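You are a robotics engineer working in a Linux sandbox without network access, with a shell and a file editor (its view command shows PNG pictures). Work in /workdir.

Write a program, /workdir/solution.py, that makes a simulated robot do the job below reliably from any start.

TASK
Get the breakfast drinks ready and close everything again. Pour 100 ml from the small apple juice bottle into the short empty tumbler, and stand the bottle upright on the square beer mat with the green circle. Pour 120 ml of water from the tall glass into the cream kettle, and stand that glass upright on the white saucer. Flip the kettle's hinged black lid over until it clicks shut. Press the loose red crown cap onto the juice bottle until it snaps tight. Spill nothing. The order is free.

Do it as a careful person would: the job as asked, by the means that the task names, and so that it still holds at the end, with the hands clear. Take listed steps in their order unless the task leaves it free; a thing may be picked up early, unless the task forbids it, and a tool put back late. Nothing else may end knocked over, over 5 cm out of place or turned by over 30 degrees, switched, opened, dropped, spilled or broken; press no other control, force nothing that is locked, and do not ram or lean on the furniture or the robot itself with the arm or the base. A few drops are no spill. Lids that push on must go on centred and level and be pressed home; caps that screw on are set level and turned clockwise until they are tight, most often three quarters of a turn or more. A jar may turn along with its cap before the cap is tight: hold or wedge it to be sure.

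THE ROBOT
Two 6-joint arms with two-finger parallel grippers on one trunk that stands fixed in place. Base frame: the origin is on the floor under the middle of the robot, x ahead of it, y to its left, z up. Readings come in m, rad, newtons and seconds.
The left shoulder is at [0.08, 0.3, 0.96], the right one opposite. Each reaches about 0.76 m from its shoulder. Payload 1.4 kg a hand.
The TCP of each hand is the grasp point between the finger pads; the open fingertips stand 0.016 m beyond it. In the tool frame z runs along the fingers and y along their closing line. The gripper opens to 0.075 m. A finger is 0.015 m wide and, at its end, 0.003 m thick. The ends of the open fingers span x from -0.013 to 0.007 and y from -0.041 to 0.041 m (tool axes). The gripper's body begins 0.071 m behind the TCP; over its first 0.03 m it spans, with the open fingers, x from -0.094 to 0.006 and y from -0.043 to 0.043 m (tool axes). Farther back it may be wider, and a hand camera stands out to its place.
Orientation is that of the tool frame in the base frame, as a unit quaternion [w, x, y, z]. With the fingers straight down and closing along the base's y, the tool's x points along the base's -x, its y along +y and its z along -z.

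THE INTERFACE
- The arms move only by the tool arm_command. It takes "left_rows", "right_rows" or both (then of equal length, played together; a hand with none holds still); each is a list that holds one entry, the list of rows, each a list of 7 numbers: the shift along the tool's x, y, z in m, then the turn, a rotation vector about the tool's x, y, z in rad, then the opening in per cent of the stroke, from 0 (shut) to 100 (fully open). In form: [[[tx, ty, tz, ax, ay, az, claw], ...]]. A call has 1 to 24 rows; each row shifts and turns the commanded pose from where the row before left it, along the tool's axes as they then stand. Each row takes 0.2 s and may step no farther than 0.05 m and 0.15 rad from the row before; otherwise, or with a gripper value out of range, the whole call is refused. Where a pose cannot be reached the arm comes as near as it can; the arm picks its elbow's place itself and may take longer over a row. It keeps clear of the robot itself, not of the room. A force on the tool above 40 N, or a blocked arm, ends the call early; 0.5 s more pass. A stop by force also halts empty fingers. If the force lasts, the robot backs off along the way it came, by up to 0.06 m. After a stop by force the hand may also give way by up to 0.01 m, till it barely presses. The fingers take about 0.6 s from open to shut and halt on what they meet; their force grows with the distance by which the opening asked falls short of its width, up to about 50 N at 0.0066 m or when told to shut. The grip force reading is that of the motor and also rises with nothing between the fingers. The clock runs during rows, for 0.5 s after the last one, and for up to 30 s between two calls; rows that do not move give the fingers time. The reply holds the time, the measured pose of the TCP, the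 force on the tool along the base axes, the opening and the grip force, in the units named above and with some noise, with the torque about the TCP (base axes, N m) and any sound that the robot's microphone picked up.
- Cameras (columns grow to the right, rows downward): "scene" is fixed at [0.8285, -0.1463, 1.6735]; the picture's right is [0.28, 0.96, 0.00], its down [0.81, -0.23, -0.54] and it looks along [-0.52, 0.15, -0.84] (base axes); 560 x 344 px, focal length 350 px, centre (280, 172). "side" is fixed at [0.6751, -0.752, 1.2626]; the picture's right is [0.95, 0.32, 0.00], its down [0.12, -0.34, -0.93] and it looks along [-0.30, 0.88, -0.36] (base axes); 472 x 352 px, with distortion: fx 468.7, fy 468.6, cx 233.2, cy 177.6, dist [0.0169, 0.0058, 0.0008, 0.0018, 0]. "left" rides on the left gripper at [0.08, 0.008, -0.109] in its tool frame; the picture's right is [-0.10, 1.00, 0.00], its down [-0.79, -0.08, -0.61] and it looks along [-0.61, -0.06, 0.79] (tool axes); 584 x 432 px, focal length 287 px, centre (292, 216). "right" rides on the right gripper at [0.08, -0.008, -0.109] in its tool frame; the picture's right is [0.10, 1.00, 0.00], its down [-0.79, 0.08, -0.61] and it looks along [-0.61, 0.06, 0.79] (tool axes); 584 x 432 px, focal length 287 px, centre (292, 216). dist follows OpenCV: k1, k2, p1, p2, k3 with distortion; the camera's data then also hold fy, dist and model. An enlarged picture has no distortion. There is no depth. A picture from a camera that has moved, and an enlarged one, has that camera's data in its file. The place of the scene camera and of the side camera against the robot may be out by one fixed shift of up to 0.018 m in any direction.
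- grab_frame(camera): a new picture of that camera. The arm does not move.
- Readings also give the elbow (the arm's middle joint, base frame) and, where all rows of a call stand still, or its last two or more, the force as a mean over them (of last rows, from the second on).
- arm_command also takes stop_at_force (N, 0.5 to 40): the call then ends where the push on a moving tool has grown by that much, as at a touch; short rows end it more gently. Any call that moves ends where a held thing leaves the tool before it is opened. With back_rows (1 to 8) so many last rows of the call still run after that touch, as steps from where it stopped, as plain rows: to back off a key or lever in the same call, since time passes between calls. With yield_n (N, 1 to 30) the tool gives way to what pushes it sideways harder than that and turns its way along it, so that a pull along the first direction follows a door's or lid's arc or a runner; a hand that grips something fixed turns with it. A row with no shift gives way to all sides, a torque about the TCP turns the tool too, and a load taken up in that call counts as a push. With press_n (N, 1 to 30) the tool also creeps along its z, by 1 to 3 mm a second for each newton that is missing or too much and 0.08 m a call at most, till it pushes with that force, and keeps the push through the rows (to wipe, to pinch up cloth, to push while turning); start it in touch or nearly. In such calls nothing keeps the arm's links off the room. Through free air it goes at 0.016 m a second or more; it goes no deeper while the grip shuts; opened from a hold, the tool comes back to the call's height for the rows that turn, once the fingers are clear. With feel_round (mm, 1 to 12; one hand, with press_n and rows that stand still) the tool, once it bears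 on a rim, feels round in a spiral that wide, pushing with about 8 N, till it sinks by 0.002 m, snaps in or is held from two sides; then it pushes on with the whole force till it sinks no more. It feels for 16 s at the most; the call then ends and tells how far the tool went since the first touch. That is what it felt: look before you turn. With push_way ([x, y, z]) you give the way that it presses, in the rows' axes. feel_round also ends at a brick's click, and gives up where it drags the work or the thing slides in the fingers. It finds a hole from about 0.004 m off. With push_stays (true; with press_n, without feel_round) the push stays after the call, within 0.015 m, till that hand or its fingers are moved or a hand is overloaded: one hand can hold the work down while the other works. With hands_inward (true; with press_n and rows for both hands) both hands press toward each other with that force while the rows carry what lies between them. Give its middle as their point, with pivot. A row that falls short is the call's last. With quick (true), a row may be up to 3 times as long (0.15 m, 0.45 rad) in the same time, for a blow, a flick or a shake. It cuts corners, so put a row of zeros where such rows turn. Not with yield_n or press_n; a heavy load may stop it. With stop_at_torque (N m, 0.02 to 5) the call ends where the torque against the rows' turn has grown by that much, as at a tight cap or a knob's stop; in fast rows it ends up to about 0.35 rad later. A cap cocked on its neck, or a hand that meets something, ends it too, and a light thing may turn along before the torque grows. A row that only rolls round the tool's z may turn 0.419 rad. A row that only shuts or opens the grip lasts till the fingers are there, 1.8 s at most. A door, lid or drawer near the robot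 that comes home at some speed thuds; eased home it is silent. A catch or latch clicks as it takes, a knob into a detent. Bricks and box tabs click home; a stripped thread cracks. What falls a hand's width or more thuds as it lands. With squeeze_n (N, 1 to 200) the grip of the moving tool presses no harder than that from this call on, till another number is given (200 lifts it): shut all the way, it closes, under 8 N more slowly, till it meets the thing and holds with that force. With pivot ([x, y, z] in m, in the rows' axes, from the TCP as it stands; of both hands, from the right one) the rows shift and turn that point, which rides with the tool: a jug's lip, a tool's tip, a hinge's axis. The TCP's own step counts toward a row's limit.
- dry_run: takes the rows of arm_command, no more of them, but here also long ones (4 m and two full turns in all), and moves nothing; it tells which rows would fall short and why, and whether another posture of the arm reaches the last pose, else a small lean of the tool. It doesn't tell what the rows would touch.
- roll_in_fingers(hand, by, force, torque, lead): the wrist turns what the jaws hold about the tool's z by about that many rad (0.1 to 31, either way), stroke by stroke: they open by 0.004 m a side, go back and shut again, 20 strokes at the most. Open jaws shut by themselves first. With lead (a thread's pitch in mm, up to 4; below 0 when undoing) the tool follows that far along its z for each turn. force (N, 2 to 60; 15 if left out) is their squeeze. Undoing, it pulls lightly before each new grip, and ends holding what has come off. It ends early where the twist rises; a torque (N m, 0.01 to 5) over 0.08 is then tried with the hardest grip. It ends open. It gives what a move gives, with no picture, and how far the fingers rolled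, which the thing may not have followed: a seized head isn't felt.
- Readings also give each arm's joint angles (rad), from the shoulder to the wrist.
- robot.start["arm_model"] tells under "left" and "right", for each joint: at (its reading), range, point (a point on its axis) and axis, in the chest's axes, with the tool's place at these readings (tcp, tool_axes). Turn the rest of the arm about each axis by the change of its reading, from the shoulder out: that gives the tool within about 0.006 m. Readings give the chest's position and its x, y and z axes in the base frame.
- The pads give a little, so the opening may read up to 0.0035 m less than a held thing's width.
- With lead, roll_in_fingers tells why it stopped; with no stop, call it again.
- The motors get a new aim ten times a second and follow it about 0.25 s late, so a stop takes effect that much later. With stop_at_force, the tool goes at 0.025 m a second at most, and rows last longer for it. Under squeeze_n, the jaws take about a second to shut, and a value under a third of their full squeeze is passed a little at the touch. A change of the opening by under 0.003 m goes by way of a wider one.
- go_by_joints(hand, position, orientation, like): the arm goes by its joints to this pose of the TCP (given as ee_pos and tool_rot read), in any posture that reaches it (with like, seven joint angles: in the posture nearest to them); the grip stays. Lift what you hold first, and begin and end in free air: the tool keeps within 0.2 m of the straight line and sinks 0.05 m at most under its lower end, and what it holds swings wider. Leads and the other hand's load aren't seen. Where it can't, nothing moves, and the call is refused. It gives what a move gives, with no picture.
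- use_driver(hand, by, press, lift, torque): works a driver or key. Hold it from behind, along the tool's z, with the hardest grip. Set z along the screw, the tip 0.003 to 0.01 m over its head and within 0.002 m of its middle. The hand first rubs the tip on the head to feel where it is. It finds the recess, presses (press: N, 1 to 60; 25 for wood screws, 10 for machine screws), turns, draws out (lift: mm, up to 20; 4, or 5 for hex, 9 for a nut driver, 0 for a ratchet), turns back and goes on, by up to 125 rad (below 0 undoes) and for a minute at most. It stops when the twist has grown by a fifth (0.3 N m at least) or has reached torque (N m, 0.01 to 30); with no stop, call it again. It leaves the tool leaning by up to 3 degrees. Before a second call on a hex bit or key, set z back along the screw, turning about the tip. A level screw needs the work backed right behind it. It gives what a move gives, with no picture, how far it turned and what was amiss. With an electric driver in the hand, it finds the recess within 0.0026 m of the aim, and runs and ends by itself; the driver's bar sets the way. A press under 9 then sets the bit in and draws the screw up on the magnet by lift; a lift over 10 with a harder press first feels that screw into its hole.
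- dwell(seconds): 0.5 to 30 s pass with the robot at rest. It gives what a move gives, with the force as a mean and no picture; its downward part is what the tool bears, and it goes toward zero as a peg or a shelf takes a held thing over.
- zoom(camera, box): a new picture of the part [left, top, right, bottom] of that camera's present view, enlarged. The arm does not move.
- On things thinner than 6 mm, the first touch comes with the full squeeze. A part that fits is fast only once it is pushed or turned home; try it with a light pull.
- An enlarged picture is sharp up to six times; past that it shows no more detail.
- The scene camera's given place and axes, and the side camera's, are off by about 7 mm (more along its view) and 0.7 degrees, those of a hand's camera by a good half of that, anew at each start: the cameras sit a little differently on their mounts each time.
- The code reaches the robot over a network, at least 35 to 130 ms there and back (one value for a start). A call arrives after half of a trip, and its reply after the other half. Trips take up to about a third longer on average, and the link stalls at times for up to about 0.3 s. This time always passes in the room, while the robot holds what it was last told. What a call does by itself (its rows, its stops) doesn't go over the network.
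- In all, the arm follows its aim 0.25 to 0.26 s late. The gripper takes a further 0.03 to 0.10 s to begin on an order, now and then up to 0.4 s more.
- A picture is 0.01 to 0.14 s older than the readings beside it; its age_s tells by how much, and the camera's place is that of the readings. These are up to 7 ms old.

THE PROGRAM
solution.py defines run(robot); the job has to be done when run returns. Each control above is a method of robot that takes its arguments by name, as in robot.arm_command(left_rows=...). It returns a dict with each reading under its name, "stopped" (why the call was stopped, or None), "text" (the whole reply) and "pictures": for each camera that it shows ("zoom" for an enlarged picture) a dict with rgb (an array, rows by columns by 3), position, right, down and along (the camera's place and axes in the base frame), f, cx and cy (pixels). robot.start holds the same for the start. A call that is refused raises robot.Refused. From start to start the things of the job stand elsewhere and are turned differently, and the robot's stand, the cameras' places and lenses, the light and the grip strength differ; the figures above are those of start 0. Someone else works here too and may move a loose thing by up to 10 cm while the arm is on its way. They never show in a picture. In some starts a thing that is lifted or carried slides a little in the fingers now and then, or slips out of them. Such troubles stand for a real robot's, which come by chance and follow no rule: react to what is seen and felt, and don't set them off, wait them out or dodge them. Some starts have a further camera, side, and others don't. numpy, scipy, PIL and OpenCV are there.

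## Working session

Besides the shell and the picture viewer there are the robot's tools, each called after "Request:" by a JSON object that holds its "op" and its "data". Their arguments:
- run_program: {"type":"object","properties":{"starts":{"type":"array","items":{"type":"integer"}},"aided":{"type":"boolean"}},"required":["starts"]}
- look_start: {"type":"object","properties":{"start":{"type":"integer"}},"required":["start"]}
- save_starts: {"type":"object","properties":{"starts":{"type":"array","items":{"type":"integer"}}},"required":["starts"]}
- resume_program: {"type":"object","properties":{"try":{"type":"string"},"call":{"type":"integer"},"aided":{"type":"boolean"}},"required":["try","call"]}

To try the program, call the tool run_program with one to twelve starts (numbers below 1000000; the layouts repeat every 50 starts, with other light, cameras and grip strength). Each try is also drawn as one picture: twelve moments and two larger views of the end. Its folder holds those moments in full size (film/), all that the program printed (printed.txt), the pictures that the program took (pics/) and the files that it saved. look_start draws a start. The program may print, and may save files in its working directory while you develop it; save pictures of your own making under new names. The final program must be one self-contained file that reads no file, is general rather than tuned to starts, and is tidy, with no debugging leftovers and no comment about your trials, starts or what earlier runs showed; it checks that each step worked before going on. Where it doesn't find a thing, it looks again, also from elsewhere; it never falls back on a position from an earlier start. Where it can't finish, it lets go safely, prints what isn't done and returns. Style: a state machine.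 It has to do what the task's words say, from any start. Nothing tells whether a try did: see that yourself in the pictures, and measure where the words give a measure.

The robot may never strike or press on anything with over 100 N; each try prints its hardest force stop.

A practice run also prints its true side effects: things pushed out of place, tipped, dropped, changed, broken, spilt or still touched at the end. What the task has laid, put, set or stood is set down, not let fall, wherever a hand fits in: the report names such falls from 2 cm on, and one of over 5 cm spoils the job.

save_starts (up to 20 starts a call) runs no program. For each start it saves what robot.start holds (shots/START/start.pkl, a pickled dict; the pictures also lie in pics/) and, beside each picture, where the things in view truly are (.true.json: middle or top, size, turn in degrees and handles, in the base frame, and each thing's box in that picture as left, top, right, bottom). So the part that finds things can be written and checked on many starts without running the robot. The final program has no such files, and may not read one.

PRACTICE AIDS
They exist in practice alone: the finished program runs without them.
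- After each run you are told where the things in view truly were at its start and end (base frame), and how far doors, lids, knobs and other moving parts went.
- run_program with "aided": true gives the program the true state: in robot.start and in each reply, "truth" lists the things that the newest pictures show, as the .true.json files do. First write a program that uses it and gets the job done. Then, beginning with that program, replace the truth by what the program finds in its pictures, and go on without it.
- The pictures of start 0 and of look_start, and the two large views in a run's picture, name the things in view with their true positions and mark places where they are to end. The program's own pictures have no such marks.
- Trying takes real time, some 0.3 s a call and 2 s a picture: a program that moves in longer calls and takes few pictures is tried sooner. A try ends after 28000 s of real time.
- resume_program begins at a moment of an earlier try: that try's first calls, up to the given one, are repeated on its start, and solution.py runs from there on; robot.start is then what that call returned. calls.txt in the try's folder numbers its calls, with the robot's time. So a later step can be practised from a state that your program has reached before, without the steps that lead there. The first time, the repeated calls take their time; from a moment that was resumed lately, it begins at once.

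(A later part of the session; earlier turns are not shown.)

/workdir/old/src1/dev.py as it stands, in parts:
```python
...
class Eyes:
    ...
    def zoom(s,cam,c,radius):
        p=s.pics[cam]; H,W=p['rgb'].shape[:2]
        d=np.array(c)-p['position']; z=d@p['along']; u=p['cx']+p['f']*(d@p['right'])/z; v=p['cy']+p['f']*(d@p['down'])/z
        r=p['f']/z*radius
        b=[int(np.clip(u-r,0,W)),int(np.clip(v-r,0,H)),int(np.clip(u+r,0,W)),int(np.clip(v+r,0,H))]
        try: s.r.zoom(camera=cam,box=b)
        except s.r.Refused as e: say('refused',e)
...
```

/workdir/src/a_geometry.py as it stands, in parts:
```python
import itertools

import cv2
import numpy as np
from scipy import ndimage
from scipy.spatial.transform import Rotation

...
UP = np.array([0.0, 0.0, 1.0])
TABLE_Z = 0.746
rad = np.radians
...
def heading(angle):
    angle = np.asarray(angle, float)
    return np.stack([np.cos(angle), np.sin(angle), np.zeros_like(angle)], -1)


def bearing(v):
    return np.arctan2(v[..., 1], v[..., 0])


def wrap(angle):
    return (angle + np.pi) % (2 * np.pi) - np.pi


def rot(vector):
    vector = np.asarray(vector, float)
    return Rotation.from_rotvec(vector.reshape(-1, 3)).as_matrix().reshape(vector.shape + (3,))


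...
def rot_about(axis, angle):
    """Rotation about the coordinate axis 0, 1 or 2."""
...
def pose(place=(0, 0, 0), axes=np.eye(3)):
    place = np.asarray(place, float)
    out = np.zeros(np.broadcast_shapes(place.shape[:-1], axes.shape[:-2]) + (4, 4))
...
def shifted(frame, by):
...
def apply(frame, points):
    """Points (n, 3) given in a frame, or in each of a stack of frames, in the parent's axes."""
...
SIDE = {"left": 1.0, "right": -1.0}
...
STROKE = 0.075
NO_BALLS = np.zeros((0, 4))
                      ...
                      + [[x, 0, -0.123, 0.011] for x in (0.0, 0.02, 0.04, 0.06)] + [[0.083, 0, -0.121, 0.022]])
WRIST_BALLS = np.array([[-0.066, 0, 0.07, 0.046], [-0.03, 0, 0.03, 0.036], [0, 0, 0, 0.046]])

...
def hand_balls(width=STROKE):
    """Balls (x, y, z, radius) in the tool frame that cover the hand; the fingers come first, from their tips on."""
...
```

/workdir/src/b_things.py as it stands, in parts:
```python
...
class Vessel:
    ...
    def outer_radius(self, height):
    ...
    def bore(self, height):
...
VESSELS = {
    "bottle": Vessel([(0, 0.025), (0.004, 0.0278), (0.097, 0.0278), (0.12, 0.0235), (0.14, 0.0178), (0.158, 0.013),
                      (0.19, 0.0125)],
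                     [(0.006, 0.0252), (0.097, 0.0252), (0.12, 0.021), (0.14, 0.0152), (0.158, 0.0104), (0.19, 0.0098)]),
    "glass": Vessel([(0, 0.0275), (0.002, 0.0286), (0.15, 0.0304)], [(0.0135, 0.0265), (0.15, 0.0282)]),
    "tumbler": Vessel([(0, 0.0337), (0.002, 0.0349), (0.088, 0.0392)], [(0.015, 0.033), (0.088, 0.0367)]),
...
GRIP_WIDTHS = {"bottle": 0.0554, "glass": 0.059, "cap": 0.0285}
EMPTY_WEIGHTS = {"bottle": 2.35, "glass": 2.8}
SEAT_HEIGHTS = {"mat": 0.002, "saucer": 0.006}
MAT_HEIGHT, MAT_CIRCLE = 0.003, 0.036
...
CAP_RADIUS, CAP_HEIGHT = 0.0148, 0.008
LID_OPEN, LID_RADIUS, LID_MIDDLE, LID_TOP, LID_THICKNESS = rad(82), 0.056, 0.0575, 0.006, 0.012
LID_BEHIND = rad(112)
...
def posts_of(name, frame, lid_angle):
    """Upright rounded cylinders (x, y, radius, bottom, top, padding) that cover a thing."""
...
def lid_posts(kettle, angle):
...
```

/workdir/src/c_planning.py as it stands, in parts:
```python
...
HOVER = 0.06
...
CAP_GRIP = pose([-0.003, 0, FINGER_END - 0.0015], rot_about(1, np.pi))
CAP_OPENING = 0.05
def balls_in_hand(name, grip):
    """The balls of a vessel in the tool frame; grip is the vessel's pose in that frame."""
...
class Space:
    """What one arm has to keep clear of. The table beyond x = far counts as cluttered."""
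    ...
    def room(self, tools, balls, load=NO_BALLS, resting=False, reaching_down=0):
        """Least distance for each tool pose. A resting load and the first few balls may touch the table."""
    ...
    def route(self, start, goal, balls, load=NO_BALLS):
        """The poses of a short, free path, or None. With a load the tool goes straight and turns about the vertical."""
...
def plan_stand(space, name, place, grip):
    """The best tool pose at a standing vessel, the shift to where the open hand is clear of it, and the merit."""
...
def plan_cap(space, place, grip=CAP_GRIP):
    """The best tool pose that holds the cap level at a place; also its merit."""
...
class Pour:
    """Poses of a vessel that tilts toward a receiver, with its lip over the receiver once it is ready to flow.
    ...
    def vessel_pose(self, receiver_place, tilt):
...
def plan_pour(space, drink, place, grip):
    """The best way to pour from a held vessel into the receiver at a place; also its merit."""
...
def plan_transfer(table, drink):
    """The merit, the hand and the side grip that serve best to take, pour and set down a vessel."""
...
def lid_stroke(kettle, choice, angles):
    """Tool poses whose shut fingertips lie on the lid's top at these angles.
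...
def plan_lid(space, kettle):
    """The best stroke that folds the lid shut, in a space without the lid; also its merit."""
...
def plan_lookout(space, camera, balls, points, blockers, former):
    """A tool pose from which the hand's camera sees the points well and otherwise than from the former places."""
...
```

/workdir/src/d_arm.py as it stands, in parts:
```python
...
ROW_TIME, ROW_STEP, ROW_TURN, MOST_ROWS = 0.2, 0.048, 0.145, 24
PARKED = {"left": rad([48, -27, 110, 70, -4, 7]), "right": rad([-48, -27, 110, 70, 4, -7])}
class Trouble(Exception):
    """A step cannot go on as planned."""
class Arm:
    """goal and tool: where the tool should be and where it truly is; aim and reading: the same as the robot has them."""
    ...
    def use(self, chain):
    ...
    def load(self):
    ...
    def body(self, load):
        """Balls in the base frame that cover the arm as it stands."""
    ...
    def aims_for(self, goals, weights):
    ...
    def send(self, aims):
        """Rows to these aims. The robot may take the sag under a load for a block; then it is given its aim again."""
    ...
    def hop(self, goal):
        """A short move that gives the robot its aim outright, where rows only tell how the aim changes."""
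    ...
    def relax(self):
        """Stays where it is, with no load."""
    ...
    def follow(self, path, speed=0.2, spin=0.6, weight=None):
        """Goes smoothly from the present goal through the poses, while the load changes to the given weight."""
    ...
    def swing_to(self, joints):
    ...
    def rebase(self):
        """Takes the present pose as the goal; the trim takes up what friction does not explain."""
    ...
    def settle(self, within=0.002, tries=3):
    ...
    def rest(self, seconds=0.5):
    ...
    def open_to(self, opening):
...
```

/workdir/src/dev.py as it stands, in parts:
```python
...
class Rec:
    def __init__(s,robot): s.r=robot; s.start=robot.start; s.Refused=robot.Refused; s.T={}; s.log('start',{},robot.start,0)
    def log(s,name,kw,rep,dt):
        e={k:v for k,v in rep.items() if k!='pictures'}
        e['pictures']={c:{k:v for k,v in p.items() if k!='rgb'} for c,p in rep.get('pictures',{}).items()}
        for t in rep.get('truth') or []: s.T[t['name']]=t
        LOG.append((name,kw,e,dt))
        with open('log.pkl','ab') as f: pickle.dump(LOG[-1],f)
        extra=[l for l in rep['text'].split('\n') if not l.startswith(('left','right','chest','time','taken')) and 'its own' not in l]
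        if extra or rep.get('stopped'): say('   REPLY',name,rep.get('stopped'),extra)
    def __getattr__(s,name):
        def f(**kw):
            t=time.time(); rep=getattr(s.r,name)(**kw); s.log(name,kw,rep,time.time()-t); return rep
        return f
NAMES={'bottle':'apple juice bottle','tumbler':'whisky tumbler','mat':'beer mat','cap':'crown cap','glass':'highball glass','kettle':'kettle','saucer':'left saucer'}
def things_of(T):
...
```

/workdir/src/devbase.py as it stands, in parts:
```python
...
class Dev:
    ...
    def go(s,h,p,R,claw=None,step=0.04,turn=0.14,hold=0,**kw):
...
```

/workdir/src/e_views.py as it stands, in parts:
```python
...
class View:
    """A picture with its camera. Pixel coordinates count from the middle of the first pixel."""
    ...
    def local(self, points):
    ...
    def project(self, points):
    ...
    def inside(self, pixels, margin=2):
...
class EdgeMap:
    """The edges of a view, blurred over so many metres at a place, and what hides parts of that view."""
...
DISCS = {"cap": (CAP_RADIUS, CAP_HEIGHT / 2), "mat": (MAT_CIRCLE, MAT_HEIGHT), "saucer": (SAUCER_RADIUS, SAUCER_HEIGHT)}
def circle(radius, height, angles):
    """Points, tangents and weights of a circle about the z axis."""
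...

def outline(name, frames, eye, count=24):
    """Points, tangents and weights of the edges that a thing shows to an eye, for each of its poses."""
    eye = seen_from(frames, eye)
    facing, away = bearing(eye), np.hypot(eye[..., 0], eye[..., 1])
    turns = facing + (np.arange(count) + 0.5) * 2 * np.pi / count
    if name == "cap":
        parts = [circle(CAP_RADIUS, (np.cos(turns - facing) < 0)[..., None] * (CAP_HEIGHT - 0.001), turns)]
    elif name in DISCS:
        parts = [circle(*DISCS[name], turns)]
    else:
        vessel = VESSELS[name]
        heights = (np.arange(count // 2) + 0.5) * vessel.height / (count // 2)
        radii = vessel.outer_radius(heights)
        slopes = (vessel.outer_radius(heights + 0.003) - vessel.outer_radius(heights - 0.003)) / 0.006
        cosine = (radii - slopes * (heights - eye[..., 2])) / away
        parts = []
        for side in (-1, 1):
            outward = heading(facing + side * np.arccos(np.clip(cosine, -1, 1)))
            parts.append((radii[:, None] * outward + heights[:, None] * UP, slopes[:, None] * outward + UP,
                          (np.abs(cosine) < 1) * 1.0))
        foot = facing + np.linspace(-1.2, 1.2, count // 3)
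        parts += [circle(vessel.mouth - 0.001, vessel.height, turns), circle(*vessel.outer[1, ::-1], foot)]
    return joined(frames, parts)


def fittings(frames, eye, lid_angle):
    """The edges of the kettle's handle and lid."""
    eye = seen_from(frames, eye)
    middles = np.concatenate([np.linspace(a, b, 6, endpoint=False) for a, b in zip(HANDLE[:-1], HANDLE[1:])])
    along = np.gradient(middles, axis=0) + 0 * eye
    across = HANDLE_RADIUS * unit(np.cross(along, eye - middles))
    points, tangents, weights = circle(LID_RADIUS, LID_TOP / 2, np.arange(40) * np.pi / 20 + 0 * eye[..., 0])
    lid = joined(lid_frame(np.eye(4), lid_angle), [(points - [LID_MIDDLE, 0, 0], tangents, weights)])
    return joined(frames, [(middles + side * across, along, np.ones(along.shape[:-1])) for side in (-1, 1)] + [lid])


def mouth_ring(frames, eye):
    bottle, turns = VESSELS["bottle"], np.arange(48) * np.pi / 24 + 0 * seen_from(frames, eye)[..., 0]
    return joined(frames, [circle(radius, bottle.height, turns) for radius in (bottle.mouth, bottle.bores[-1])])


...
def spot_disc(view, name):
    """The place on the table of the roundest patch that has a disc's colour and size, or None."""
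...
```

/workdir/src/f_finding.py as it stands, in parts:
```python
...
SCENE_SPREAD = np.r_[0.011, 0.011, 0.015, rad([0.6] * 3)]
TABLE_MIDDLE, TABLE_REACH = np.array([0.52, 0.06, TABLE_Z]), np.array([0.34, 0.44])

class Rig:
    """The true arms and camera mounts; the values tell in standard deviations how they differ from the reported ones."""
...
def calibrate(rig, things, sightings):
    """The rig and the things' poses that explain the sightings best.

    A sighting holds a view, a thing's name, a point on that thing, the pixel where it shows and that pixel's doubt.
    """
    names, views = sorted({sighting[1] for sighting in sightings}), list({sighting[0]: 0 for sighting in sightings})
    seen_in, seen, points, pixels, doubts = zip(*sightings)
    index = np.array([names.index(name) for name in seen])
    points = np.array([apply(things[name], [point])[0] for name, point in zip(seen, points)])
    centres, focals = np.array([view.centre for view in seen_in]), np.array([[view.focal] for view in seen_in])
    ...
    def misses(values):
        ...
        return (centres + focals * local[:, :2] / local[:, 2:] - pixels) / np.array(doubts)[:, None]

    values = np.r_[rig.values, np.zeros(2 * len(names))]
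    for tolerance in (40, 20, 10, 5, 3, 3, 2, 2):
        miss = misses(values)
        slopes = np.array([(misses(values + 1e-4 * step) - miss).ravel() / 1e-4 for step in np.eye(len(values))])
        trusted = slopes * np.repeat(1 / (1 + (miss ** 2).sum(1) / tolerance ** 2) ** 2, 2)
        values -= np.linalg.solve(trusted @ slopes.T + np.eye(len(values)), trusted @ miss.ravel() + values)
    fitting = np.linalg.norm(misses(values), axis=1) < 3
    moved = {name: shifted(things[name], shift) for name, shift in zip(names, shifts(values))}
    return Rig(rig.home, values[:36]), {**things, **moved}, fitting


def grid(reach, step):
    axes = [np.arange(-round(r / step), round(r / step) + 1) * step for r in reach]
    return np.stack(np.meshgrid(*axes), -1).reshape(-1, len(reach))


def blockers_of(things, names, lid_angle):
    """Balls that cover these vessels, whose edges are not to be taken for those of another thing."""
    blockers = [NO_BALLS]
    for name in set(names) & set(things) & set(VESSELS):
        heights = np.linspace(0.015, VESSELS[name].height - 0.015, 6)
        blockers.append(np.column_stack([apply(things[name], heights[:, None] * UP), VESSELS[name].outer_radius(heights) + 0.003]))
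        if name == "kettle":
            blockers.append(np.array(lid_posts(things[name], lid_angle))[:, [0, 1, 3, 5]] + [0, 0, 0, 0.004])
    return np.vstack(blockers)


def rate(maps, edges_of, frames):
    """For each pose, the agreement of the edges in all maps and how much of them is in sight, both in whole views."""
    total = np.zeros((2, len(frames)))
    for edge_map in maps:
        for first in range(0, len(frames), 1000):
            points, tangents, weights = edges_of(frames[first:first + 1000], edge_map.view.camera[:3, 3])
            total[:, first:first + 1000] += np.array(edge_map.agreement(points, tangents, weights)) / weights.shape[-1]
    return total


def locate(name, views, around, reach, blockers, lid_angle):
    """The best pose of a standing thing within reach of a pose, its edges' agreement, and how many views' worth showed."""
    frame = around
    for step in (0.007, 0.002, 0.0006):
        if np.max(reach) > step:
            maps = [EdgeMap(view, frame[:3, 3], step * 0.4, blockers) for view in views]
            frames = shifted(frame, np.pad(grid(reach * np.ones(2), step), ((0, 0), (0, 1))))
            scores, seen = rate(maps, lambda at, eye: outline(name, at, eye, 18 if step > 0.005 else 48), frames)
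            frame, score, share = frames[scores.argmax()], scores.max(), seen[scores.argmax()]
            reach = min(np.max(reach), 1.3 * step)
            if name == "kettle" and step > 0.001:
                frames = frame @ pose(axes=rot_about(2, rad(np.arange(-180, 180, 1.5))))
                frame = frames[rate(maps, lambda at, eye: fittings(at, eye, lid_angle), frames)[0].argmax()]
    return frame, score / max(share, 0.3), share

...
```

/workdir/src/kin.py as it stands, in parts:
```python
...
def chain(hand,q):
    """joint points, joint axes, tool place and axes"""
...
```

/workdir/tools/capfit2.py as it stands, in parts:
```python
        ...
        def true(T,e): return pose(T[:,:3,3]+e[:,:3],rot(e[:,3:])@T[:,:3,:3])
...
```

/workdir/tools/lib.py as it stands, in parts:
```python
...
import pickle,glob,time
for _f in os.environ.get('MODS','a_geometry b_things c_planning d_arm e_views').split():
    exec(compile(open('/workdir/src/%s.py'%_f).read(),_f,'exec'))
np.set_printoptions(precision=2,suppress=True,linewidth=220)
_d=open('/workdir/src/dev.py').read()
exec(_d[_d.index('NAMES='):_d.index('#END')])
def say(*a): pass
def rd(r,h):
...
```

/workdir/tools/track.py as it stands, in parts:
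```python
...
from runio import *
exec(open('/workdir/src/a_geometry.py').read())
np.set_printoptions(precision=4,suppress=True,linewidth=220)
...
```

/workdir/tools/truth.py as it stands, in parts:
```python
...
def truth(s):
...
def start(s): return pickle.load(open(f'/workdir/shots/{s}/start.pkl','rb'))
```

```bash
cd /workdir; python3 - <<'E'
p='/workdir/src/f_finding.py'; s=open(p).read()
s=s[:s.index("def grid(")]+'''def grid(reach, step):
    axes = [np.arange(-round(r / step), round(r / step) + 1) * step for r in reach]
    return np.stack(np.meshgrid(*axes), -1).reshape(-1, len(reach))


def fit(views, edges_of, frame, reach, blockers=NO_BALLS, finest=0.0006):
    """The pose near a frame that suits the views best, its edges' mean agreement, and how many views' worth showed.

    reach: how far to search along and about the frame's axes; turns count as arcs at the distance of PIVOT.
    """
    reach = np.array(reach, float)
    for step in [step for step in (0.007, 0.002, 0.0006, 0.0002) if finest <= step < reach.max() / 1.5]:
        moves = grid(reach, step)
        frames = frame @ pose(PIVOT + moves[:, :3], rot(moves[:, 3:] / PIVOT[2])) @ pose(-PIVOT)
        total = np.zeros((2, len(frames)))
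        for view in views:
            edge_map = EdgeMap(view, frame[:3, 3], 0.4 * step, blockers)
            for part in np.array_split(np.arange(len(frames)), len(frames) // 800 + 1):
                points, tangents, weights = edges_of(frames[part], view.camera[:3, 3], 18 if len(frames) > 3000 else 48)
                total[:, part] += np.array(edge_map.agreement(points, tangents, weights)) / weights.shape[-1]
        best = total[0].argmax()
        frame, (score, seen), reach = frames[best], total[:, best], np.minimum(reach, 1.3 * step)
    return frame, score / max(seen, 0.3), seen


def image_shift(edge_map, name, frame, reach):
    """By how many pixels a thing's outline lies off in a view, or None if it does not show well within reach."""
    edges, scale = outline(name, frame, edge_map.view.camera[:3, 3], 48), edge_map.view.scale(frame[:3, 3])
    step = 0.7 * max(1.0, 0.0007 * scale)
    shifts = grid([reach * scale] * 2, step)
    for _ in range(2):
        scores, seen = edge_map.agreement(*edges, shifts[:, None])
        shift, score, share = shifts[scores.argmax()], scores.max(), seen[scores.argmax()]
        shifts = shift + grid([step] * 2, step / 7)
    return shift if share > 0.5 * edges[2].sum() and score > 0.35 * share else None


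def sightings_of(name, frame, views, blockers):
    middle = UP * (VESSELS[name].height * 0.6 if name in VESSELS else DISCS[name][1])
    place = apply(frame, [middle])[0]
    for view in views:
        if view.inside(view.project(place)):
            shift = image_shift(EdgeMap(view, place, 0.0007, blockers), name, frame, 0.006 if view.name in SIDE else 0.02)
            if shift is not None:
                yield view, name, middle, view.project(place) + shift, max(0.5, 0.0008 * view.scale(place))


def read_volume(name, frame, views, span, blockers):
    """The millilitres in an upright vessel by the outline of the liquid's surface, or None if that does not show well."""
    vessel = VESSELS[name]
    levels = np.arange(vessel.inner[0, 0] + 0.004, vessel.height - 0.012, 0.00025)
    levels = levels[(vessel.volume(levels) > span[0]) & (vessel.volume(levels) < span[1])]
    ring, tangents, weights = circle(1, 0, np.arange(72) * np.pi / 36)
    points = apply(frame, levels[:, None] * UP)[:, None] + vessel.bore(levels)[:, None, None] * ring
    scores, seen = np.zeros((2, len(levels)))
    for view in views:
        edge_map = EdgeMap(view, frame[:3, 3], 0.0004, blockers)
        shift = image_shift(edge_map, name, frame, 0.01)
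        if shift is not None:
            scores, seen = (scores, seen) + np.array(edge_map.agreement(points, tangents, weights, shift)) / len(ring)
    best = scores.argmax()
    rival = scores[np.abs(levels - levels[best]) > 0.004].max()
    say('      level', name, [v.name for v in views], '%.4f %.1f ml q %.2f seen %.2f rival %.2f' % (levels[best], vessel.volume(levels[best]), scores[best] / max(seen[best], 0.01), seen[best], rival / max(scores[best], 0.01)))
    if seen[best] > 0.5 and scores[best] > max(0.45 * seen[best], 1.2 * rival):
        return float(vessel.volume(levels[best]))
    return None
'''
s=s.replace("TABLE_MIDDLE, TABLE_REACH = np.array([0.52, 0.06, TABLE_Z]), np.array([0.34, 0.44])","PIVOT = 0.07 * UP")
s=s.replace("""    fitting = np.linalg.norm(misses(values), axis=1) < 3
""","""    fitting = np.mean(np.linalg.norm(misses(values), axis=1) < 3)
""")
s=s.replace('''"""The rig and the things' poses that explain the sightings best.''','''"""The rig and the things' poses that explain the sightings best, and the share of the sightings that they do explain.''')
open(p,'w').write(s)
p='/workdir/src/e_views.py'; s=open(p).read()
s=s.replace("def outline(name, frames, eye, count=24):","def outline(name, frames, eye, count):")
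s=s.replace("def fittings(frames, eye, lid_angle):","def fittings(lid_angle, frames, eye, count):")
s=s.replace("np.linspace(a, b, 6, endpoint=False)","np.linspace(a, b, count // 8, endpoint=False)")
s=s.replace("np.arange(40) * np.pi / 20 + 0 * eye[..., 0]","np.arange(count) * 2 * np.pi / count + 0 * eye[..., 0]")
s=s.replace("def mouth_ring(frames, eye):","def mouth_ring(frames, eye, count):").replace("np.arange(48) * np.pi / 24 + 0 * seen_from","np.arange(count) * 2 * np.pi / count + 0 * seen_from")
open(p,'w').write(s)
p='/workdir/src/a_geometry.py'; s=open(p).read()
s=s.replace("import itertools\n\nimport cv2\nimport numpy as np\nfrom scipy import ndimage\n","from dataclasses import dataclass\nfrom functools import partial\n\nimport cv2\nimport numpy as np\n")
open(p,'w').write(s)
E
cat > src/g_table.py <<'E'


# ---------------------------------------------------------------------------------------------------------------
# What the robot knows of the table, and the looks by which it keeps that knowledge true.
# ---------------------------------------------------------------------------------------------------------------

SURVEY = {"left": rad([[34, 22, 80, 76, -58, -91], [1, 26, 63, 74, -38, -108], [-12, -12, 103, 74, -35, -51],
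                       [-16, -8, 98, 73, 20, 41], [-31, 5, 76, 73, 8, 104]]),
          "right": rad([[15, 17, 54, 74, -4, -78], [38, 22, 45, 76, -8, -75], [77, -3, 110, 76, -31, -53],
                        [18, 9, 82, 78, 49, 17], [14, 19, 63, 74, 44, 107]])}
TABLE_MIDDLE, TABLE_REACH = np.array([0.52, 0.06, TABLE_Z]), (0.34, 0.44)
STRAY = 0.1
EXTENTS = {"kettle": (0.14, 0.19), "bottle": (0.095, 0.11), "glass": (0.075, 0.1), "tumbler": (0.044, 0.08),
           "saucer": (0, 0.09), "mat": (0, 0.08), "cap": (0, 0.06)}


class Table:
    """things: the poses of all that stands on the table; doubted: the things that may have been moved since."""

    def __init__(self, robot, arms):
        self.robot, self.arms = robot, arms
        self.rig = Rig({hand: arm.motors for hand, arm in arms.items()})
        self.lenses = {camera: self.view_of(camera, robot.start["pictures"][camera]) for camera in self.rig.mounts}
        self.things, self.doubted, self.lid_angle, self.far = {}, set(), LID_OPEN, 0.0

    def place(self, name):
        return self.things[name][:3, 3]

    def seat(self, stand):
        return self.place(stand) + SEAT_HEIGHTS[stand] * UP

    def pose_of(self, name):
        held = [arm.tool @ arm.grip for arm in self.arms.values() if arm.held == name]
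        return held[0] if held else self.things[name]

    def note(self, name, frame):
        self.things[name], self.far = frame, max(self.far, frame[0, 3] + 0.07)
        self.doubted.discard(name)

    def space(self, hand, without=()):
        posts = []
        for name in sorted(set(self.things) - set(without)):
            own = posts_of(name, self.things[name], None if "lid" in without else self.lid_angle)
            posts += [[x, y, radius + STRAY * (name in self.doubted), *rest] for x, y, radius, *rest in own]
        other = self.arms["left" if hand == "right" else "right"]
        balls = np.column_stack(other.chain.balls(other.joints, np.vstack([ROUGH_HAND, other.load()[:6]])))
        return Space(self.arms[hand].chain, posts + [[x, y, 0, z, z, r + 0.02] for x, y, z, r in balls], self.far)

    def travel(self, arm, goal, without=()):
        path = self.space(arm.hand, without).route(arm.goal, goal, arm.balls(), arm.load())
        if path is None:
            raise Trouble(f"no free way for the {arm.hand} hand")
        arm.trim = np.zeros(6)
        arm.follow(path, *((0.14, 0.5) if arm.held in VESSELS else (0.2, 0.68)))

    def park(self, arm):
        if not arm.parked:
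            self.travel(arm, arm.chain.tool(PARKED[arm.hand]))

    def view_of(self, camera, picture):
        view = View(camera, picture)
        if camera in SIDE:
            view.joints, view.on_tool = self.arms[camera].joints, np.linalg.inv(self.arms[camera].reading) @ view.given
        view.robot_balls = np.vstack([arm.body(NO_BALLS) for arm in self.arms.values()])
        self.rig.place([view])
        return view

    def whole_view(self, camera):
        return self.view_of(camera, self.robot.grab_frame(camera=camera)["pictures"][camera])

    def views_round(self, cameras, place, radius):
        """Enlarged pictures of a ball, from those of the cameras that have it in sight."""
        views = []
        for camera in cameras:
            lens = self.lenses[camera]
            lens.joints = self.arms[camera].joints if camera in SIDE else None
            self.rig.place([lens])
            pixel, half = lens.project(place), max(radius * lens.scale(place), 20)
            if lens.inside(pixel, -0.3 * half) and lens.local(place)[2] > 0.05:
                box = np.clip([pixel - half, pixel + half], 0, lens.size).round().astype(int).ravel().tolist()
                views.append(self.view_of(camera, self.robot.zoom(camera=camera, box=box)["pictures"]["zoom"]))
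        return views

    def close_views(self, name, cameras):
        height, radius = EXTENTS[name]
        return self.views_round(cameras, apply(self.pose_of(name), [height * UP])[0], radius)

    def cameras(self):
        return ["scene"] + [hand for hand, arm in self.arms.items() if not arm.parked]

    def blockers(self, name):
        """Balls that cover the other vessels, whose edges are not to be taken for those of this thing."""
        blockers = [NO_BALLS]
        for other in (set(self.things) | {arm.held for arm in self.arms.values()}) & set(VESSELS) - {name} - self.doubted:
            heights = np.linspace(0.015, VESSELS[other].height - 0.015, 6)
            axis = apply(self.pose_of(other), heights[:, None] * UP)
            blockers.append(np.column_stack([axis, VESSELS[other].outer_radius(heights) + 0.002]))
            if other == "kettle":
                blockers.append(np.array(lid_posts(self.things[other], self.lid_angle))[:, [0, 1, 3, 5]] + [0, 0, 0, 0.003])
        return np.vstack(blockers)

    def locate(self, name, views, around, reach):
        blockers = self.blockers(name)
        if name == "tumbler" and reach[0] > STRAY and "mat" in self.things:
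            blockers = np.vstack([blockers, [*self.place("mat"), MAT_CIRCLE + 0.005]])
        frame, agreement, seen = fit(views, partial(outline, name), pose(around), [*reach, 0, 0, 0, 0], blockers)
        if name == "kettle":
            frame = fit(views, partial(fittings, self.lid_angle), frame, [0, 0, 0, 0, 0, np.pi * PIVOT[2]], blockers)[0]
        say('      locate', name, [v.name for v in views], 'reach', reach[0], 'moved', mm(frame[:3, 3] - around), 'q %.2f seen %.2f' % (agreement, seen), 'err', true_error(name, frame))
        return frame, agreement, seen

    def survey(self, lean):
        """Looks at the table from all round, finds everything and calibrates the cameras and the arms on it."""
        views, sightings, self.things = [self.whole_view("scene")], [], {}
        for hand, arm in self.arms.items():
            for joints in SURVEY[hand] - lean * np.array([0, 1, -0.5, 0, 0, 0]):
                arm.swing_to(joints)
                views.append(self.whole_view(hand))
            arm.swing_to(PARKED[hand])
        for name, (_, height) in DISCS.items():
            spots = [(view, place) for view, place in ((view, spot_disc(view, name)) for view in views) if place is not None]
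            if len(spots) < 2:
                raise Trouble(f"the {name} is not to be seen")
            self.things[name] = pose(min((place for _, place in spots), key=lambda place: sum(
                np.linalg.norm(place - other) for _, other in spots)))
            sightings += [(view, name, height * UP, view.project(place + height * UP), 1.0) for view, place in spots
                          if np.linalg.norm(place - self.place(name)) < 0.12]
        self.rig, self.things, _ = calibrate(self.rig, self.things, sightings)
        self.rig.place(views)
        for name in ("kettle", "glass", "tumbler", "bottle"):
            self.things[name], agreement, seen = self.locate(name, views, TABLE_MIDDLE, TABLE_REACH)
            if agreement < 0.3 or seen < 2:
                raise Trouble(f"the {name} is not to be seen")
        sightings = [sighting for name, frame in self.things.items() for sighting in sightings_of(
            name, frame, views[1:] + self.close_views(name, ["scene"]), self.blockers(name))]
        self.rig, things, fitting = calibrate(self.rig, self.things, sightings)
        say('   survey fitting %.2f of %d' % (fitting, len(sightings)), {n: true_error(n, f) for n, f in things.items()})
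        if fitting < 0.7:
            raise Trouble("the pictures do not agree with each other")
        for name, frame in things.items():
            self.note(name, frame)
        for hand, arm in self.arms.items():
            arm.use(self.rig.chains[hand])

    def post_lookout(self, name, spread, former):
        """Sends an idle hand to look at a thing and at what lies so far round it. Returns that arm, or None."""
        height, _ = EXTENTS[name]
        ring = heading(np.arange(8) * np.pi / 4) * (spread + 0.035)
        points = self.pose_of(name)[:3, 3] + np.vstack([ring + 0.01 * UP, ring + 2 * height * UP])
        options = []
        for arm in [arm for arm in self.arms.values() if arm.parked and not arm.held]:
            blockers = np.vstack([self.blockers(name)] + [other.body(NO_BALLS) for other in self.arms.values() if other is not arm])
            camera = self.lenses[arm.hand].on_tool
            options.append((*plan_lookout(self.space(arm.hand), camera, arm.balls(), points, blockers, former), arm))
        for tool, merit, arm in sorted(options, key=lambda option: -option[1]):
            say('   lookout', name, arm.hand, 'merit %.2f' % merit, tool[:3, 3])
            former.append((tool @ self.lenses[arm.hand].on_tool)[:3, 3])
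            if self.space(arm.hand).route(arm.goal, tool, arm.balls()) is not None:
                self.travel(arm, tool)
                return arm
        return None

    def confirm(self, name, needed=True):
        """Makes sure of where a thing stands, unless it is hidden and not needed. Tells whether it has been moved."""
        known = self.place(name)
        if name not in self.doubted:
            views = self.close_views(name, self.cameras() if needed else ["scene"])
            frame, agreement, seen = self.locate(name, views, known, (0.035, 0.035))
            if np.linalg.norm(frame[:3, 3] - known) < 0.007 and agreement > 0.35 and seen > 0.4:
                return False
            if not needed and fit(views, partial(outline, name), pose(known), [0.001, 0, 0, 0, 0, 0], self.blockers(name))[2] < 0.7:
                return False
        self.seek(name)
        return np.linalg.norm(self.place(name) - known) > 0.005

    def seek(self, name):
        """Finds a thing that may have been moved, from as many sides as that takes."""
        self.doubted.add(name)
        height, radius = EXTENTS[name]
        views, former = self.views_round(self.cameras(), self.place(name) + height * UP, radius + STRAY), []
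        for reach in (1.3 * STRAY, 1.3 * STRAY, 3 * STRAY):
            lookout = self.post_lookout(name, reach / 2, former)
            views += [self.whole_view(lookout.hand)] if lookout else []
            frame, agreement, seen = self.locate(name, views, self.place(name), (reach, reach))
            if agreement > 0.35:
                close = self.views_round(self.cameras(), frame[:3, 3] + height * UP, radius)
                frame, agreement, seen = self.locate(name, close + views, frame[:3, 3], (0.008, 0.008))
                if agreement > (0.6 if name in DISCS else 0.42) and seen > 1.2:
                    self.note(name, frame)
            if lookout:
                self.park(lookout)
            if name not in self.doubted:
                return
        raise Trouble(f"the {name} is not to be found")

    def review(self, needed=()):
        """Checks what is needed next and what a hand could knock over. Tells whether anything has been moved."""
        return any([self.confirm(name, name in needed) for name in list(self.things)
                    if name in needed or name in VESSELS or name in self.doubted])

    def gauge(self, name, span, lookouts=0):
        """The millilitres in a vessel, from the scene camera and up to so many further places; None if unreadable."""
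        frame, former = self.pose_of(name), []
        views = self.close_views(name, ["scene"])
        volume = read_volume(name, frame, views, span, self.blockers(name))
        for _ in range(lookouts):
            lookout = self.post_lookout(name, 0, former) if volume is None else None
            if lookout:
                views += self.close_views(name, [lookout.hand])
                volume = read_volume(name, frame, views, span, self.blockers(name))
                self.park(lookout)
        return volume

    def check_grip(self, arm):
        """Looks how a vessel sits in the fingers. Tells whether it has slid."""
        name, held = arm.held, self.pose_of(arm.held)
        views = self.close_views(name, ["scene"]) + [self.whole_view(arm.hand)]
        frame, agreement, seen = fit(views, partial(outline, name), held, [0.008, 0.002, 0.024, 0, 0.014, 0], self.blockers(name), 0.002)
        slide = np.linalg.norm(np.diff(apply(np.array([held, frame]), [0 * UP, VESSELS[name].height * UP]), axis=0), axis=-1).max()
        say('      grip', name, 'slide %.1f' % (slide * 1e3), mm((np.linalg.inv(held) @ frame)[:3, 3]), 'q %.2f seen %.2f' % (agreement, seen), 'model err', true_error(name, held), 'fit err', true_error(name, frame))
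        if slide > 0.007 and agreement > 0.45:
            arm.grip = np.linalg.inv(arm.tool) @ frame
            return True
        return False
E
cat > src/h_job.py <<'E'


# ---------------------------------------------------------------------------------------------------------------
# The job, as a state machine: each state does one step, checks it and returns the next state.
# ---------------------------------------------------------------------------------------------------------------

SHORTFALL = 4.0
MOST_PULSES, MOST_TROUBLES = 6, 4
PRESSES = (1, 2, 4, 6, 8, 10, 12, 14, 16)


@dataclass
class Drink:
    """One pour of the job. It is made in brisk pulses, which do not dribble, with a look at the level after each."""

    vessel: str
    receiver: str
    stand: str
    amount: float
    first_pulse: float
    ready_tilt: float
    most_tilt: float
    throw: float
    content: float = None
    poured: float = 0.0
    pulses: int = 0
    peak: float = None
    tilt_error: float = 0.0

    @property
    def wanting(self):
        return self.amount - self.poured > SHORTFALL and self.pulses < MOST_PULSES

    @property
    def weight(self):
        return EMPTY_WEIGHTS[self.vessel] + 0.0098 * (self.content - self.poured)

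    def tilts(self, peak):
        """The tilt at the end of each row of a pulse."""
        return np.interp(np.arange(1, 22), [0, 4, 16, 21], [self.ready_tilt, peak, peak, self.ready_tilt - Pour.LOWERING])

    def outflow(self, peak, error):
        """The millilitres that have run out at the end of each row of a pulse."""
        tilts = np.interp(np.arange(0.125, 21, 0.25), np.arange(22), np.r_[self.ready_tilt, self.tilts(peak)])
        return VESSELS[self.vessel].poured(self.content - self.poured, tilts + error, ROW_TIME / 4)[3::4]

    def next_peak(self):
        wanted = (self.amount if self.pulses else self.first_pulse) - self.poured
        peaks = np.linspace(self.ready_tilt, self.most_tilt, 30)
        return np.interp(wanted, [self.outflow(peak, self.tilt_error)[-1] for peak in peaks], peaks)

    def learn(self, poured):
        """Takes in what a look showed to have been poured in all, and the error of the tilt that explains it."""
        errors = self.tilt_error + rad(np.linspace(-3, 3, 13))
        self.tilt_error = np.interp(poured - self.poured, [self.outflow(self.peak, error)[-1] for error in errors], errors)
        self.poured, self.peak = poured, None


class Job:
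    def __init__(self, robot):
        self.arms = {hand: Arm(robot, hand) for hand in SIDE}
        self.table = Table(robot, self.arms)
        self.drinks = {"bottle": Drink("bottle", "tumbler", "mat", 100, 75, rad(69), rad(96), 0.016),
                       "glass": Drink("glass", "kettle", "saucer", 120, 110, rad(54), rad(85), 0.017)}
        self.to_do, self.given_up, self.troubles = ["survey", "bottle", "cap", "glass", "lid"], [], {}
        self.part = self.arm = self.drink = self.pour = self.source = None

    def run(self):
        state = self.withdraw
        while state:
            say('STATE', state.__name__, self.part, 't', LAST.get('time'))
            try:
                state = state()
            except (Trouble, self.table.robot.Refused) as trouble:
                say('TROUBLE', trouble)
                print(f"Trouble with the {self.part}: {trouble}")
                self.troubles[self.part] = self.troubles.get(self.part, 0) + 1
                state = self.recover if self.troubles[self.part] <= MOST_TROUBLES + 2 else self.finish

    def done(self):
        self.to_do.remove(self.part)
        return self.clear_hands

    def withdraw(self):
        for arm in self.arms.values():
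            arm.opening = 0.0
            arm.follow([shifted(arm.goal, [-0.08, 0, 0.1]), arm.chain.tool(PARKED[arm.hand])])
            arm.hop(arm.goal)
        return self.survey

    def survey(self):
        self.part = "survey"
        self.table.survey(rad(3) * self.troubles.get("survey", 0))
        for name, drink in self.drinks.items():
            drink.content = self.table.gauge(name, (drink.amount, np.inf), lookouts=2)
            if drink.content is None:
                raise Trouble(f"the level in the {name} is not to be seen")
        self.order_parts()
        return self.done()

    def order_parts(self):
        """Begins with the drink after which both have more room."""
        table, merits = self.table, {}
        things = dict(table.things)
        for first, second in (("bottle", "glass"), ("glass", "bottle")):
            merit = plan_transfer(table, self.drinks[first])[0]
            table.things[first] = pose(table.seat(self.drinks[first].stand))
            table.lid_angle = 0.0 if first == "glass" else LID_OPEN
            both = [merit, plan_transfer(table, self.drinks[second])[0]]
            say('   order', first, mm(both))
            merits[first] = min(both) + 0.2 * sum(both)
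            table.things, table.lid_angle = dict(things), LID_OPEN
        if merits["glass"] > merits["bottle"]:
            self.to_do = ["survey", "glass", "lid", "bottle", "cap"]

    def clear_hands(self):
        for arm in self.arms.values():
            if arm.way_out is not None:
                arm.follow([shifted(arm.goal, arm.way_out)], speed=0.07)
                arm.way_out = None
        for arm in self.arms.values():
            self.table.park(arm)
        return self.choose

    def choose(self):
        for part, needs in (("cap", "bottle"), ("lid", "glass")):
            if part in self.to_do and needs in self.given_up:
                self.to_do.remove(part)
                self.given_up.append(part)
        if not self.to_do or "survey" in self.given_up:
            return self.finish
        self.part = self.to_do[0]
        return {"survey": self.survey, "cap": self.take_cap, "lid": self.shut_lid}.get(self.part, self.take_vessel)

    def reach_for(self, name, tool, away, opening):
        """Brings the open hand round a thing, looking at it before and after. Tells whether it is still there."""
        arm, table = self.arm, self.table
        arm.opening = opening
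        table.travel(arm, shifted(tool, away))
        arm.settle(0.003, 1)
        if table.confirm(name):
            return False
        arm.way_out = away
        arm.follow([shifted(tool, 0.15 * away)], speed=0.07)
        arm.settle()
        arm.follow([tool], speed=0.03)
        arm.settle()
        return not table.confirm(name)

    def grasp(self, name):
        arm = self.arm
        arm.open_to(0.0)
        say('   grasp', name, 'width', arm.width, 'tool err', mm(arm.tool[:3, 3] - arm.goal[:3, 3]))
        if abs(arm.width - GRIP_WIDTHS[name]) > 0.005:
            arm.open_to(CAP_OPENING if name == "cap" else STROKE)
            self.table.doubted.add(name)
            raise Trouble(f"the fingers did not close on the {name}")
        self.source = self.table.things.pop(name)[:3, 3]
        standing = pose(self.source, rot_about(2, bearing((arm.tool @ arm.grip)[:3, 0])))
        arm.held, arm.grip = name, np.linalg.inv(arm.tool) @ standing
        arm.grip[1, 3] = -arm.grip[1, 2] * (0.0 if name == "cap" else 0.08)

    def take_vessel(self):
        table, name = self.table, self.part
        drink = self.drink = self.drinks[name]
        table.review([name, drink.receiver, drink.stand])
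        merit, hand, grip = plan_transfer(table, drink)
        say('   plan', name, hand, mm([merit]), mm(np.linalg.inv(grip)[:3, 3]), 'pitch %.0f' % np.degrees(np.arcsin(-grip[2, 2])))
        if merit < 0:
            raise Trouble(f"no room to handle the {name}")
        arm = self.arm = self.arms[hand]
        tool, away, _ = plan_stand(table.space(hand, [name]), name, table.place(name), grip)
        if not self.reach_for(name, tool, away, STROKE):
            return self.clear_hands
        arm.grip, self.pour = grip, None
        self.grasp(name)
        arm.load_point, arm.trim = apply(arm.grip, [0.065 * UP])[0], np.zeros(6)
        arm.follow([shifted(tool, 0.005 * UP)], weight=drink.weight)
        arm.follow([shifted(tool, HOVER * UP)], speed=0.06)
        return self.carry_to_receiver if drink.wanting else self.carry_to_stand

    def pouring_tools(self, tilts):
        place = self.table.place(self.drink.receiver)
        return self.pour.vessel_pose(place, np.asarray(tilts, float)) @ np.linalg.inv(self.arm.grip)

    def carry_to_receiver(self):
        arm, table, drink = self.arm, self.table, self.drink
        if table.check_grip(arm) | table.review() or self.pour is None:
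            self.pour, merit = plan_pour(table.space(arm.hand), drink, table.place(drink.receiver), arm.grip)
            say('   pour plan', mm([merit]), 'way/turn', np.degrees([self.pour.way, self.pour.turn]).round(), mm([self.pour.gap, self.pour.short, self.pour.aside]))
            if merit < -0.02:
                raise Trouble(f"no room to pour into the {drink.receiver}")
        table.travel(arm, self.pouring_tools([0])[0])
        return self.pour_pulse

    def pour_pulse(self):
        arm, table, drink = self.arm, self.table, self.drink
        if table.check_grip(arm) | table.confirm(drink.receiver):
            self.pour = None
            return self.carry_to_receiver
        raised = drink.ready_tilt - Pour.LOWERING
        arm.follow(self.pouring_tools(np.linspace(0, raised, 12)), speed=0.1, spin=0.4)
        for tool in self.pouring_tools(np.linspace(raised, drink.ready_tilt, 4)[1:]):
            arm.hop(tool)
        arm.settle(0.003)
        say('   ready: tool err', mm(arm.tool[:3, 3] - arm.goal[:3, 3]), 'true err', true_error(drink.vessel, table.pose_of(drink.vessel), True))
        drink.peak, drink.pulses = drink.next_peak(), drink.pulses + 1
        outflow = drink.outflow(drink.peak, drink.tilt_error)
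        say('   PULSE', drink.vessel, 'peak %.2f error %.2f expect %.1f from %.1f' % (np.degrees(drink.peak), np.degrees(drink.tilt_error), outflow[-1], drink.content - drink.poured))
        arm.send(arm.aims_for(self.pouring_tools(drink.tilts(drink.peak)), arm.weight - 0.0098 * outflow))
        arm.follow(self.pouring_tools(np.linspace(raised, 0, 12)), speed=0.1, spin=0.4)
        self.measure(lookouts=0)
        return self.pour_pulse if drink.peak is None and drink.wanting else self.carry_to_stand

    def measure(self, lookouts):
        """Reads how much has been poured: juice in the tumbler; water by what is left, as the kettle is opaque."""
        drink = self.drink
        expected = drink.poured + drink.outflow(drink.peak, drink.tilt_error)[-1]
        span = np.array([max(drink.poured - 10, expected - 55), expected + 55])
        self.arm.rest(1.0)
        if drink.receiver == "tumbler":
            poured = self.table.gauge(drink.receiver, span, lookouts)
        else:
            left = self.table.gauge(drink.vessel, drink.content - span[::-1], lookouts)
            poured = None if left is None else drink.content - left
        if poured is not None:
            drink.learn(poured)
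            say('   POURED', drink.vessel, '%.1f (expected %.1f) error now %.2f' % (poured, expected, np.degrees(drink.tilt_error)))

    def hover_over(self, place, without):
        """Carries the vessel to above a place; returns the tool pose that stands it there."""
        arm, table = self.arm, self.table
        tool, arm.way_out, merit = plan_stand(table.space(arm.hand, without), arm.held, place, arm.grip)
        say('   stand plan', mm([merit]))
        if merit < -0.005:
            raise Trouble(f"no room to set the {arm.held} down")
        table.travel(arm, shifted(tool, HOVER * UP))
        return tool

    def carry_to_stand(self):
        arm, table, drink = self.arm, self.table, self.drink
        table.review()
        tool = self.hover_over(table.seat(drink.stand), [drink.stand])
        if drink.peak is not None:
            self.measure(lookouts=2)
        if drink.peak is not None:
            raise Trouble("the level is not to be seen")
        if drink.wanting:
            return self.carry_to_receiver
        if table.check_grip(arm) | table.confirm(drink.stand):
            return self.carry_to_stand
        self.set_down(tool)
        return self.check_stand

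    def set_down(self, tool):
        """Lowers what the hand holds till the table bears it, and lets go."""
        arm, name = self.arm, self.arm.held
        for height in (0.04, 0.025, 0.01):
            arm.hop(shifted(tool, height * UP))
        arm.settle(0.003)
        arm.follow([shifted(tool, -0.002 * UP)], speed=0.03, weight=0.6 * arm.weight)
        arm.follow([arm.goal], weight=0.0)
        frame = arm.tool @ arm.grip
        say('   down: tool err', mm(arm.tool[:3, 3] - tool[:3, 3]), 'true err', true_error(name, frame, True))
        arm.held = None
        arm.open_to(CAP_OPENING if name == "cap" else STROKE)
        self.table.note(name, pose([*frame[:2, 3], (tool @ arm.grip)[2, 3]]))
        arm.relax()

    def check_stand(self):
        arm, table, drink = self.arm, self.table, self.drink
        arm.follow([shifted(arm.goal, arm.way_out)], speed=0.07)
        arm.way_out = None
        table.confirm(drink.vessel)
        say('   standing off by', mm(table.place(drink.vessel) - table.place(drink.stand)), 'true', true_error(drink.vessel, table.things[drink.stand]))
        if np.linalg.norm((table.place(drink.vessel) - table.place(drink.stand))[:2]) > 0.014:
            raise Trouble(f"the {drink.vessel} is not in the middle of the {drink.stand}")
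        return self.done()

    def take_cap(self):
        table = self.table
        table.review(["cap", "bottle"])
        mouth, options = table.place("bottle") + VESSELS["bottle"].height * UP, []
        for arm in self.arms.values():
            tool, merit = plan_cap(table.space(arm.hand, ["cap"]), table.place("cap"))
            options.append((min(merit, plan_cap(table.space(arm.hand, ["cap", "bottle"]), mouth)[1]), tool, arm))
        merit, tool, arm = max(options, key=lambda option: option[0])
        say('   cap plan', arm.hand, mm([o[0] for o in options]))
        if merit < 0:
            raise Trouble("no room to handle the cap")
        self.arm, arm.grip = arm, CAP_GRIP
        if not self.reach_for("cap", tool, 0.05 * UP, CAP_OPENING):
            return self.clear_hands
        self.grasp("cap")
        self.find_cap_in_hand([0.008, 0.005, 0, 0, 0, 0])
        arm.follow([shifted(tool, 0.05 * UP)], speed=0.06)
        return self.aim_cap

    def find_cap_in_hand(self, reach):
        arm, held = self.arm, self.table.pose_of("cap")
        views = self.table.views_round([arm.hand], held[:3, 3], 0.035)
        for view in views:
            view.robot_balls = NO_BALLS
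        frame, agreement, _ = fit(views, partial(outline, "cap"), held, reach, finest=0.0002)
        say('      cap in hand', mm((np.linalg.inv(held) @ frame)[:3, 3]), 'q %.2f' % agreement, 'grip', mm((np.linalg.inv(arm.tool) @ frame)[:3, 3]), 'err', true_error('cap', frame, True))
        if agreement < 0.4:
            raise Trouble("the cap does not sit well in the fingers")
        arm.grip = np.linalg.inv(arm.tool) @ frame

    def aim_cap(self):
        """Brings the cap over the mouth. The hand's camera sees both, so its own errors cancel."""
        arm, table, top = self.arm, self.table, VESSELS["bottle"].height * UP
        tool, merit = plan_cap(table.space(arm.hand, ["bottle"]), table.place("bottle") + top, arm.grip)
        if merit < 0:
            raise Trouble("no room to set the cap on")
        arm.way_out = None
        table.travel(arm, shifted(tool, 0.045 * UP))
        arm.settle()
        if table.confirm("bottle"):
            return self.aim_cap
        self.find_cap_in_hand([0, 0.002, 0.005, 0, 0, 0])
        arm.way_out = 0.04 * UP
        for height, reach in ((0.032, 0.01), (0.022, 0.003)):
            self.lower_cap(height)
            views = table.views_round([arm.hand], table.place("bottle") + top, 0.035)
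            cap = np.array([[*table.pose_of("cap")[:3, 3] + CAP_HEIGHT / 2 * UP, CAP_RADIUS + 0.001]])
            frame, agreement, seen = fit(views, mouth_ring, table.things["bottle"], [reach, reach, 0, 0, 0, 0], cap, 0.0002)
            say('      mouth', mm(frame[:3, 3] - table.place('bottle')), 'q %.2f seen %.2f' % (agreement, seen), 'err', true_error('bottle', frame), 'cap err', true_error('cap', table.pose_of('cap'), True))
            if agreement < 0.45:
                raise Trouble("the bottle's mouth is not to be seen")
            table.note("bottle", frame)
        for height in (0.014, 0.009, 0.005, 0.003):
            self.lower_cap(height)
        return self.press_cap

    def lower_cap(self, height):
        arm = self.arm
        arm.rebase()
        over_mouth = self.table.place("bottle") + (VESSELS["bottle"].height + height) * UP
        arm.follow([shifted(arm.goal, over_mouth - self.table.pose_of("cap")[:3, 3])], speed=0.02)
        say('      lower', height, 'model', mm(self.table.pose_of('cap')[:3, 3] - over_mouth), 'true cap-mouth', cap_offset())

    def press_cap(self):
        arm, table = self.arm, self.table
        arm.rebase()
        arm.follow([shifted(arm.goal, -0.008 * UP)], speed=0.01)
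        arm.heard, arm.load_point, touching = "", arm.grip[:3, 3], arm.tool[:3, 3]
        for force in PRESSES:
            arm.follow([arm.goal], weight=-force)
            say('      press', force, 'model', mm(arm.tool[:3, 3] - touching), 'true cap-mouth', cap_offset())
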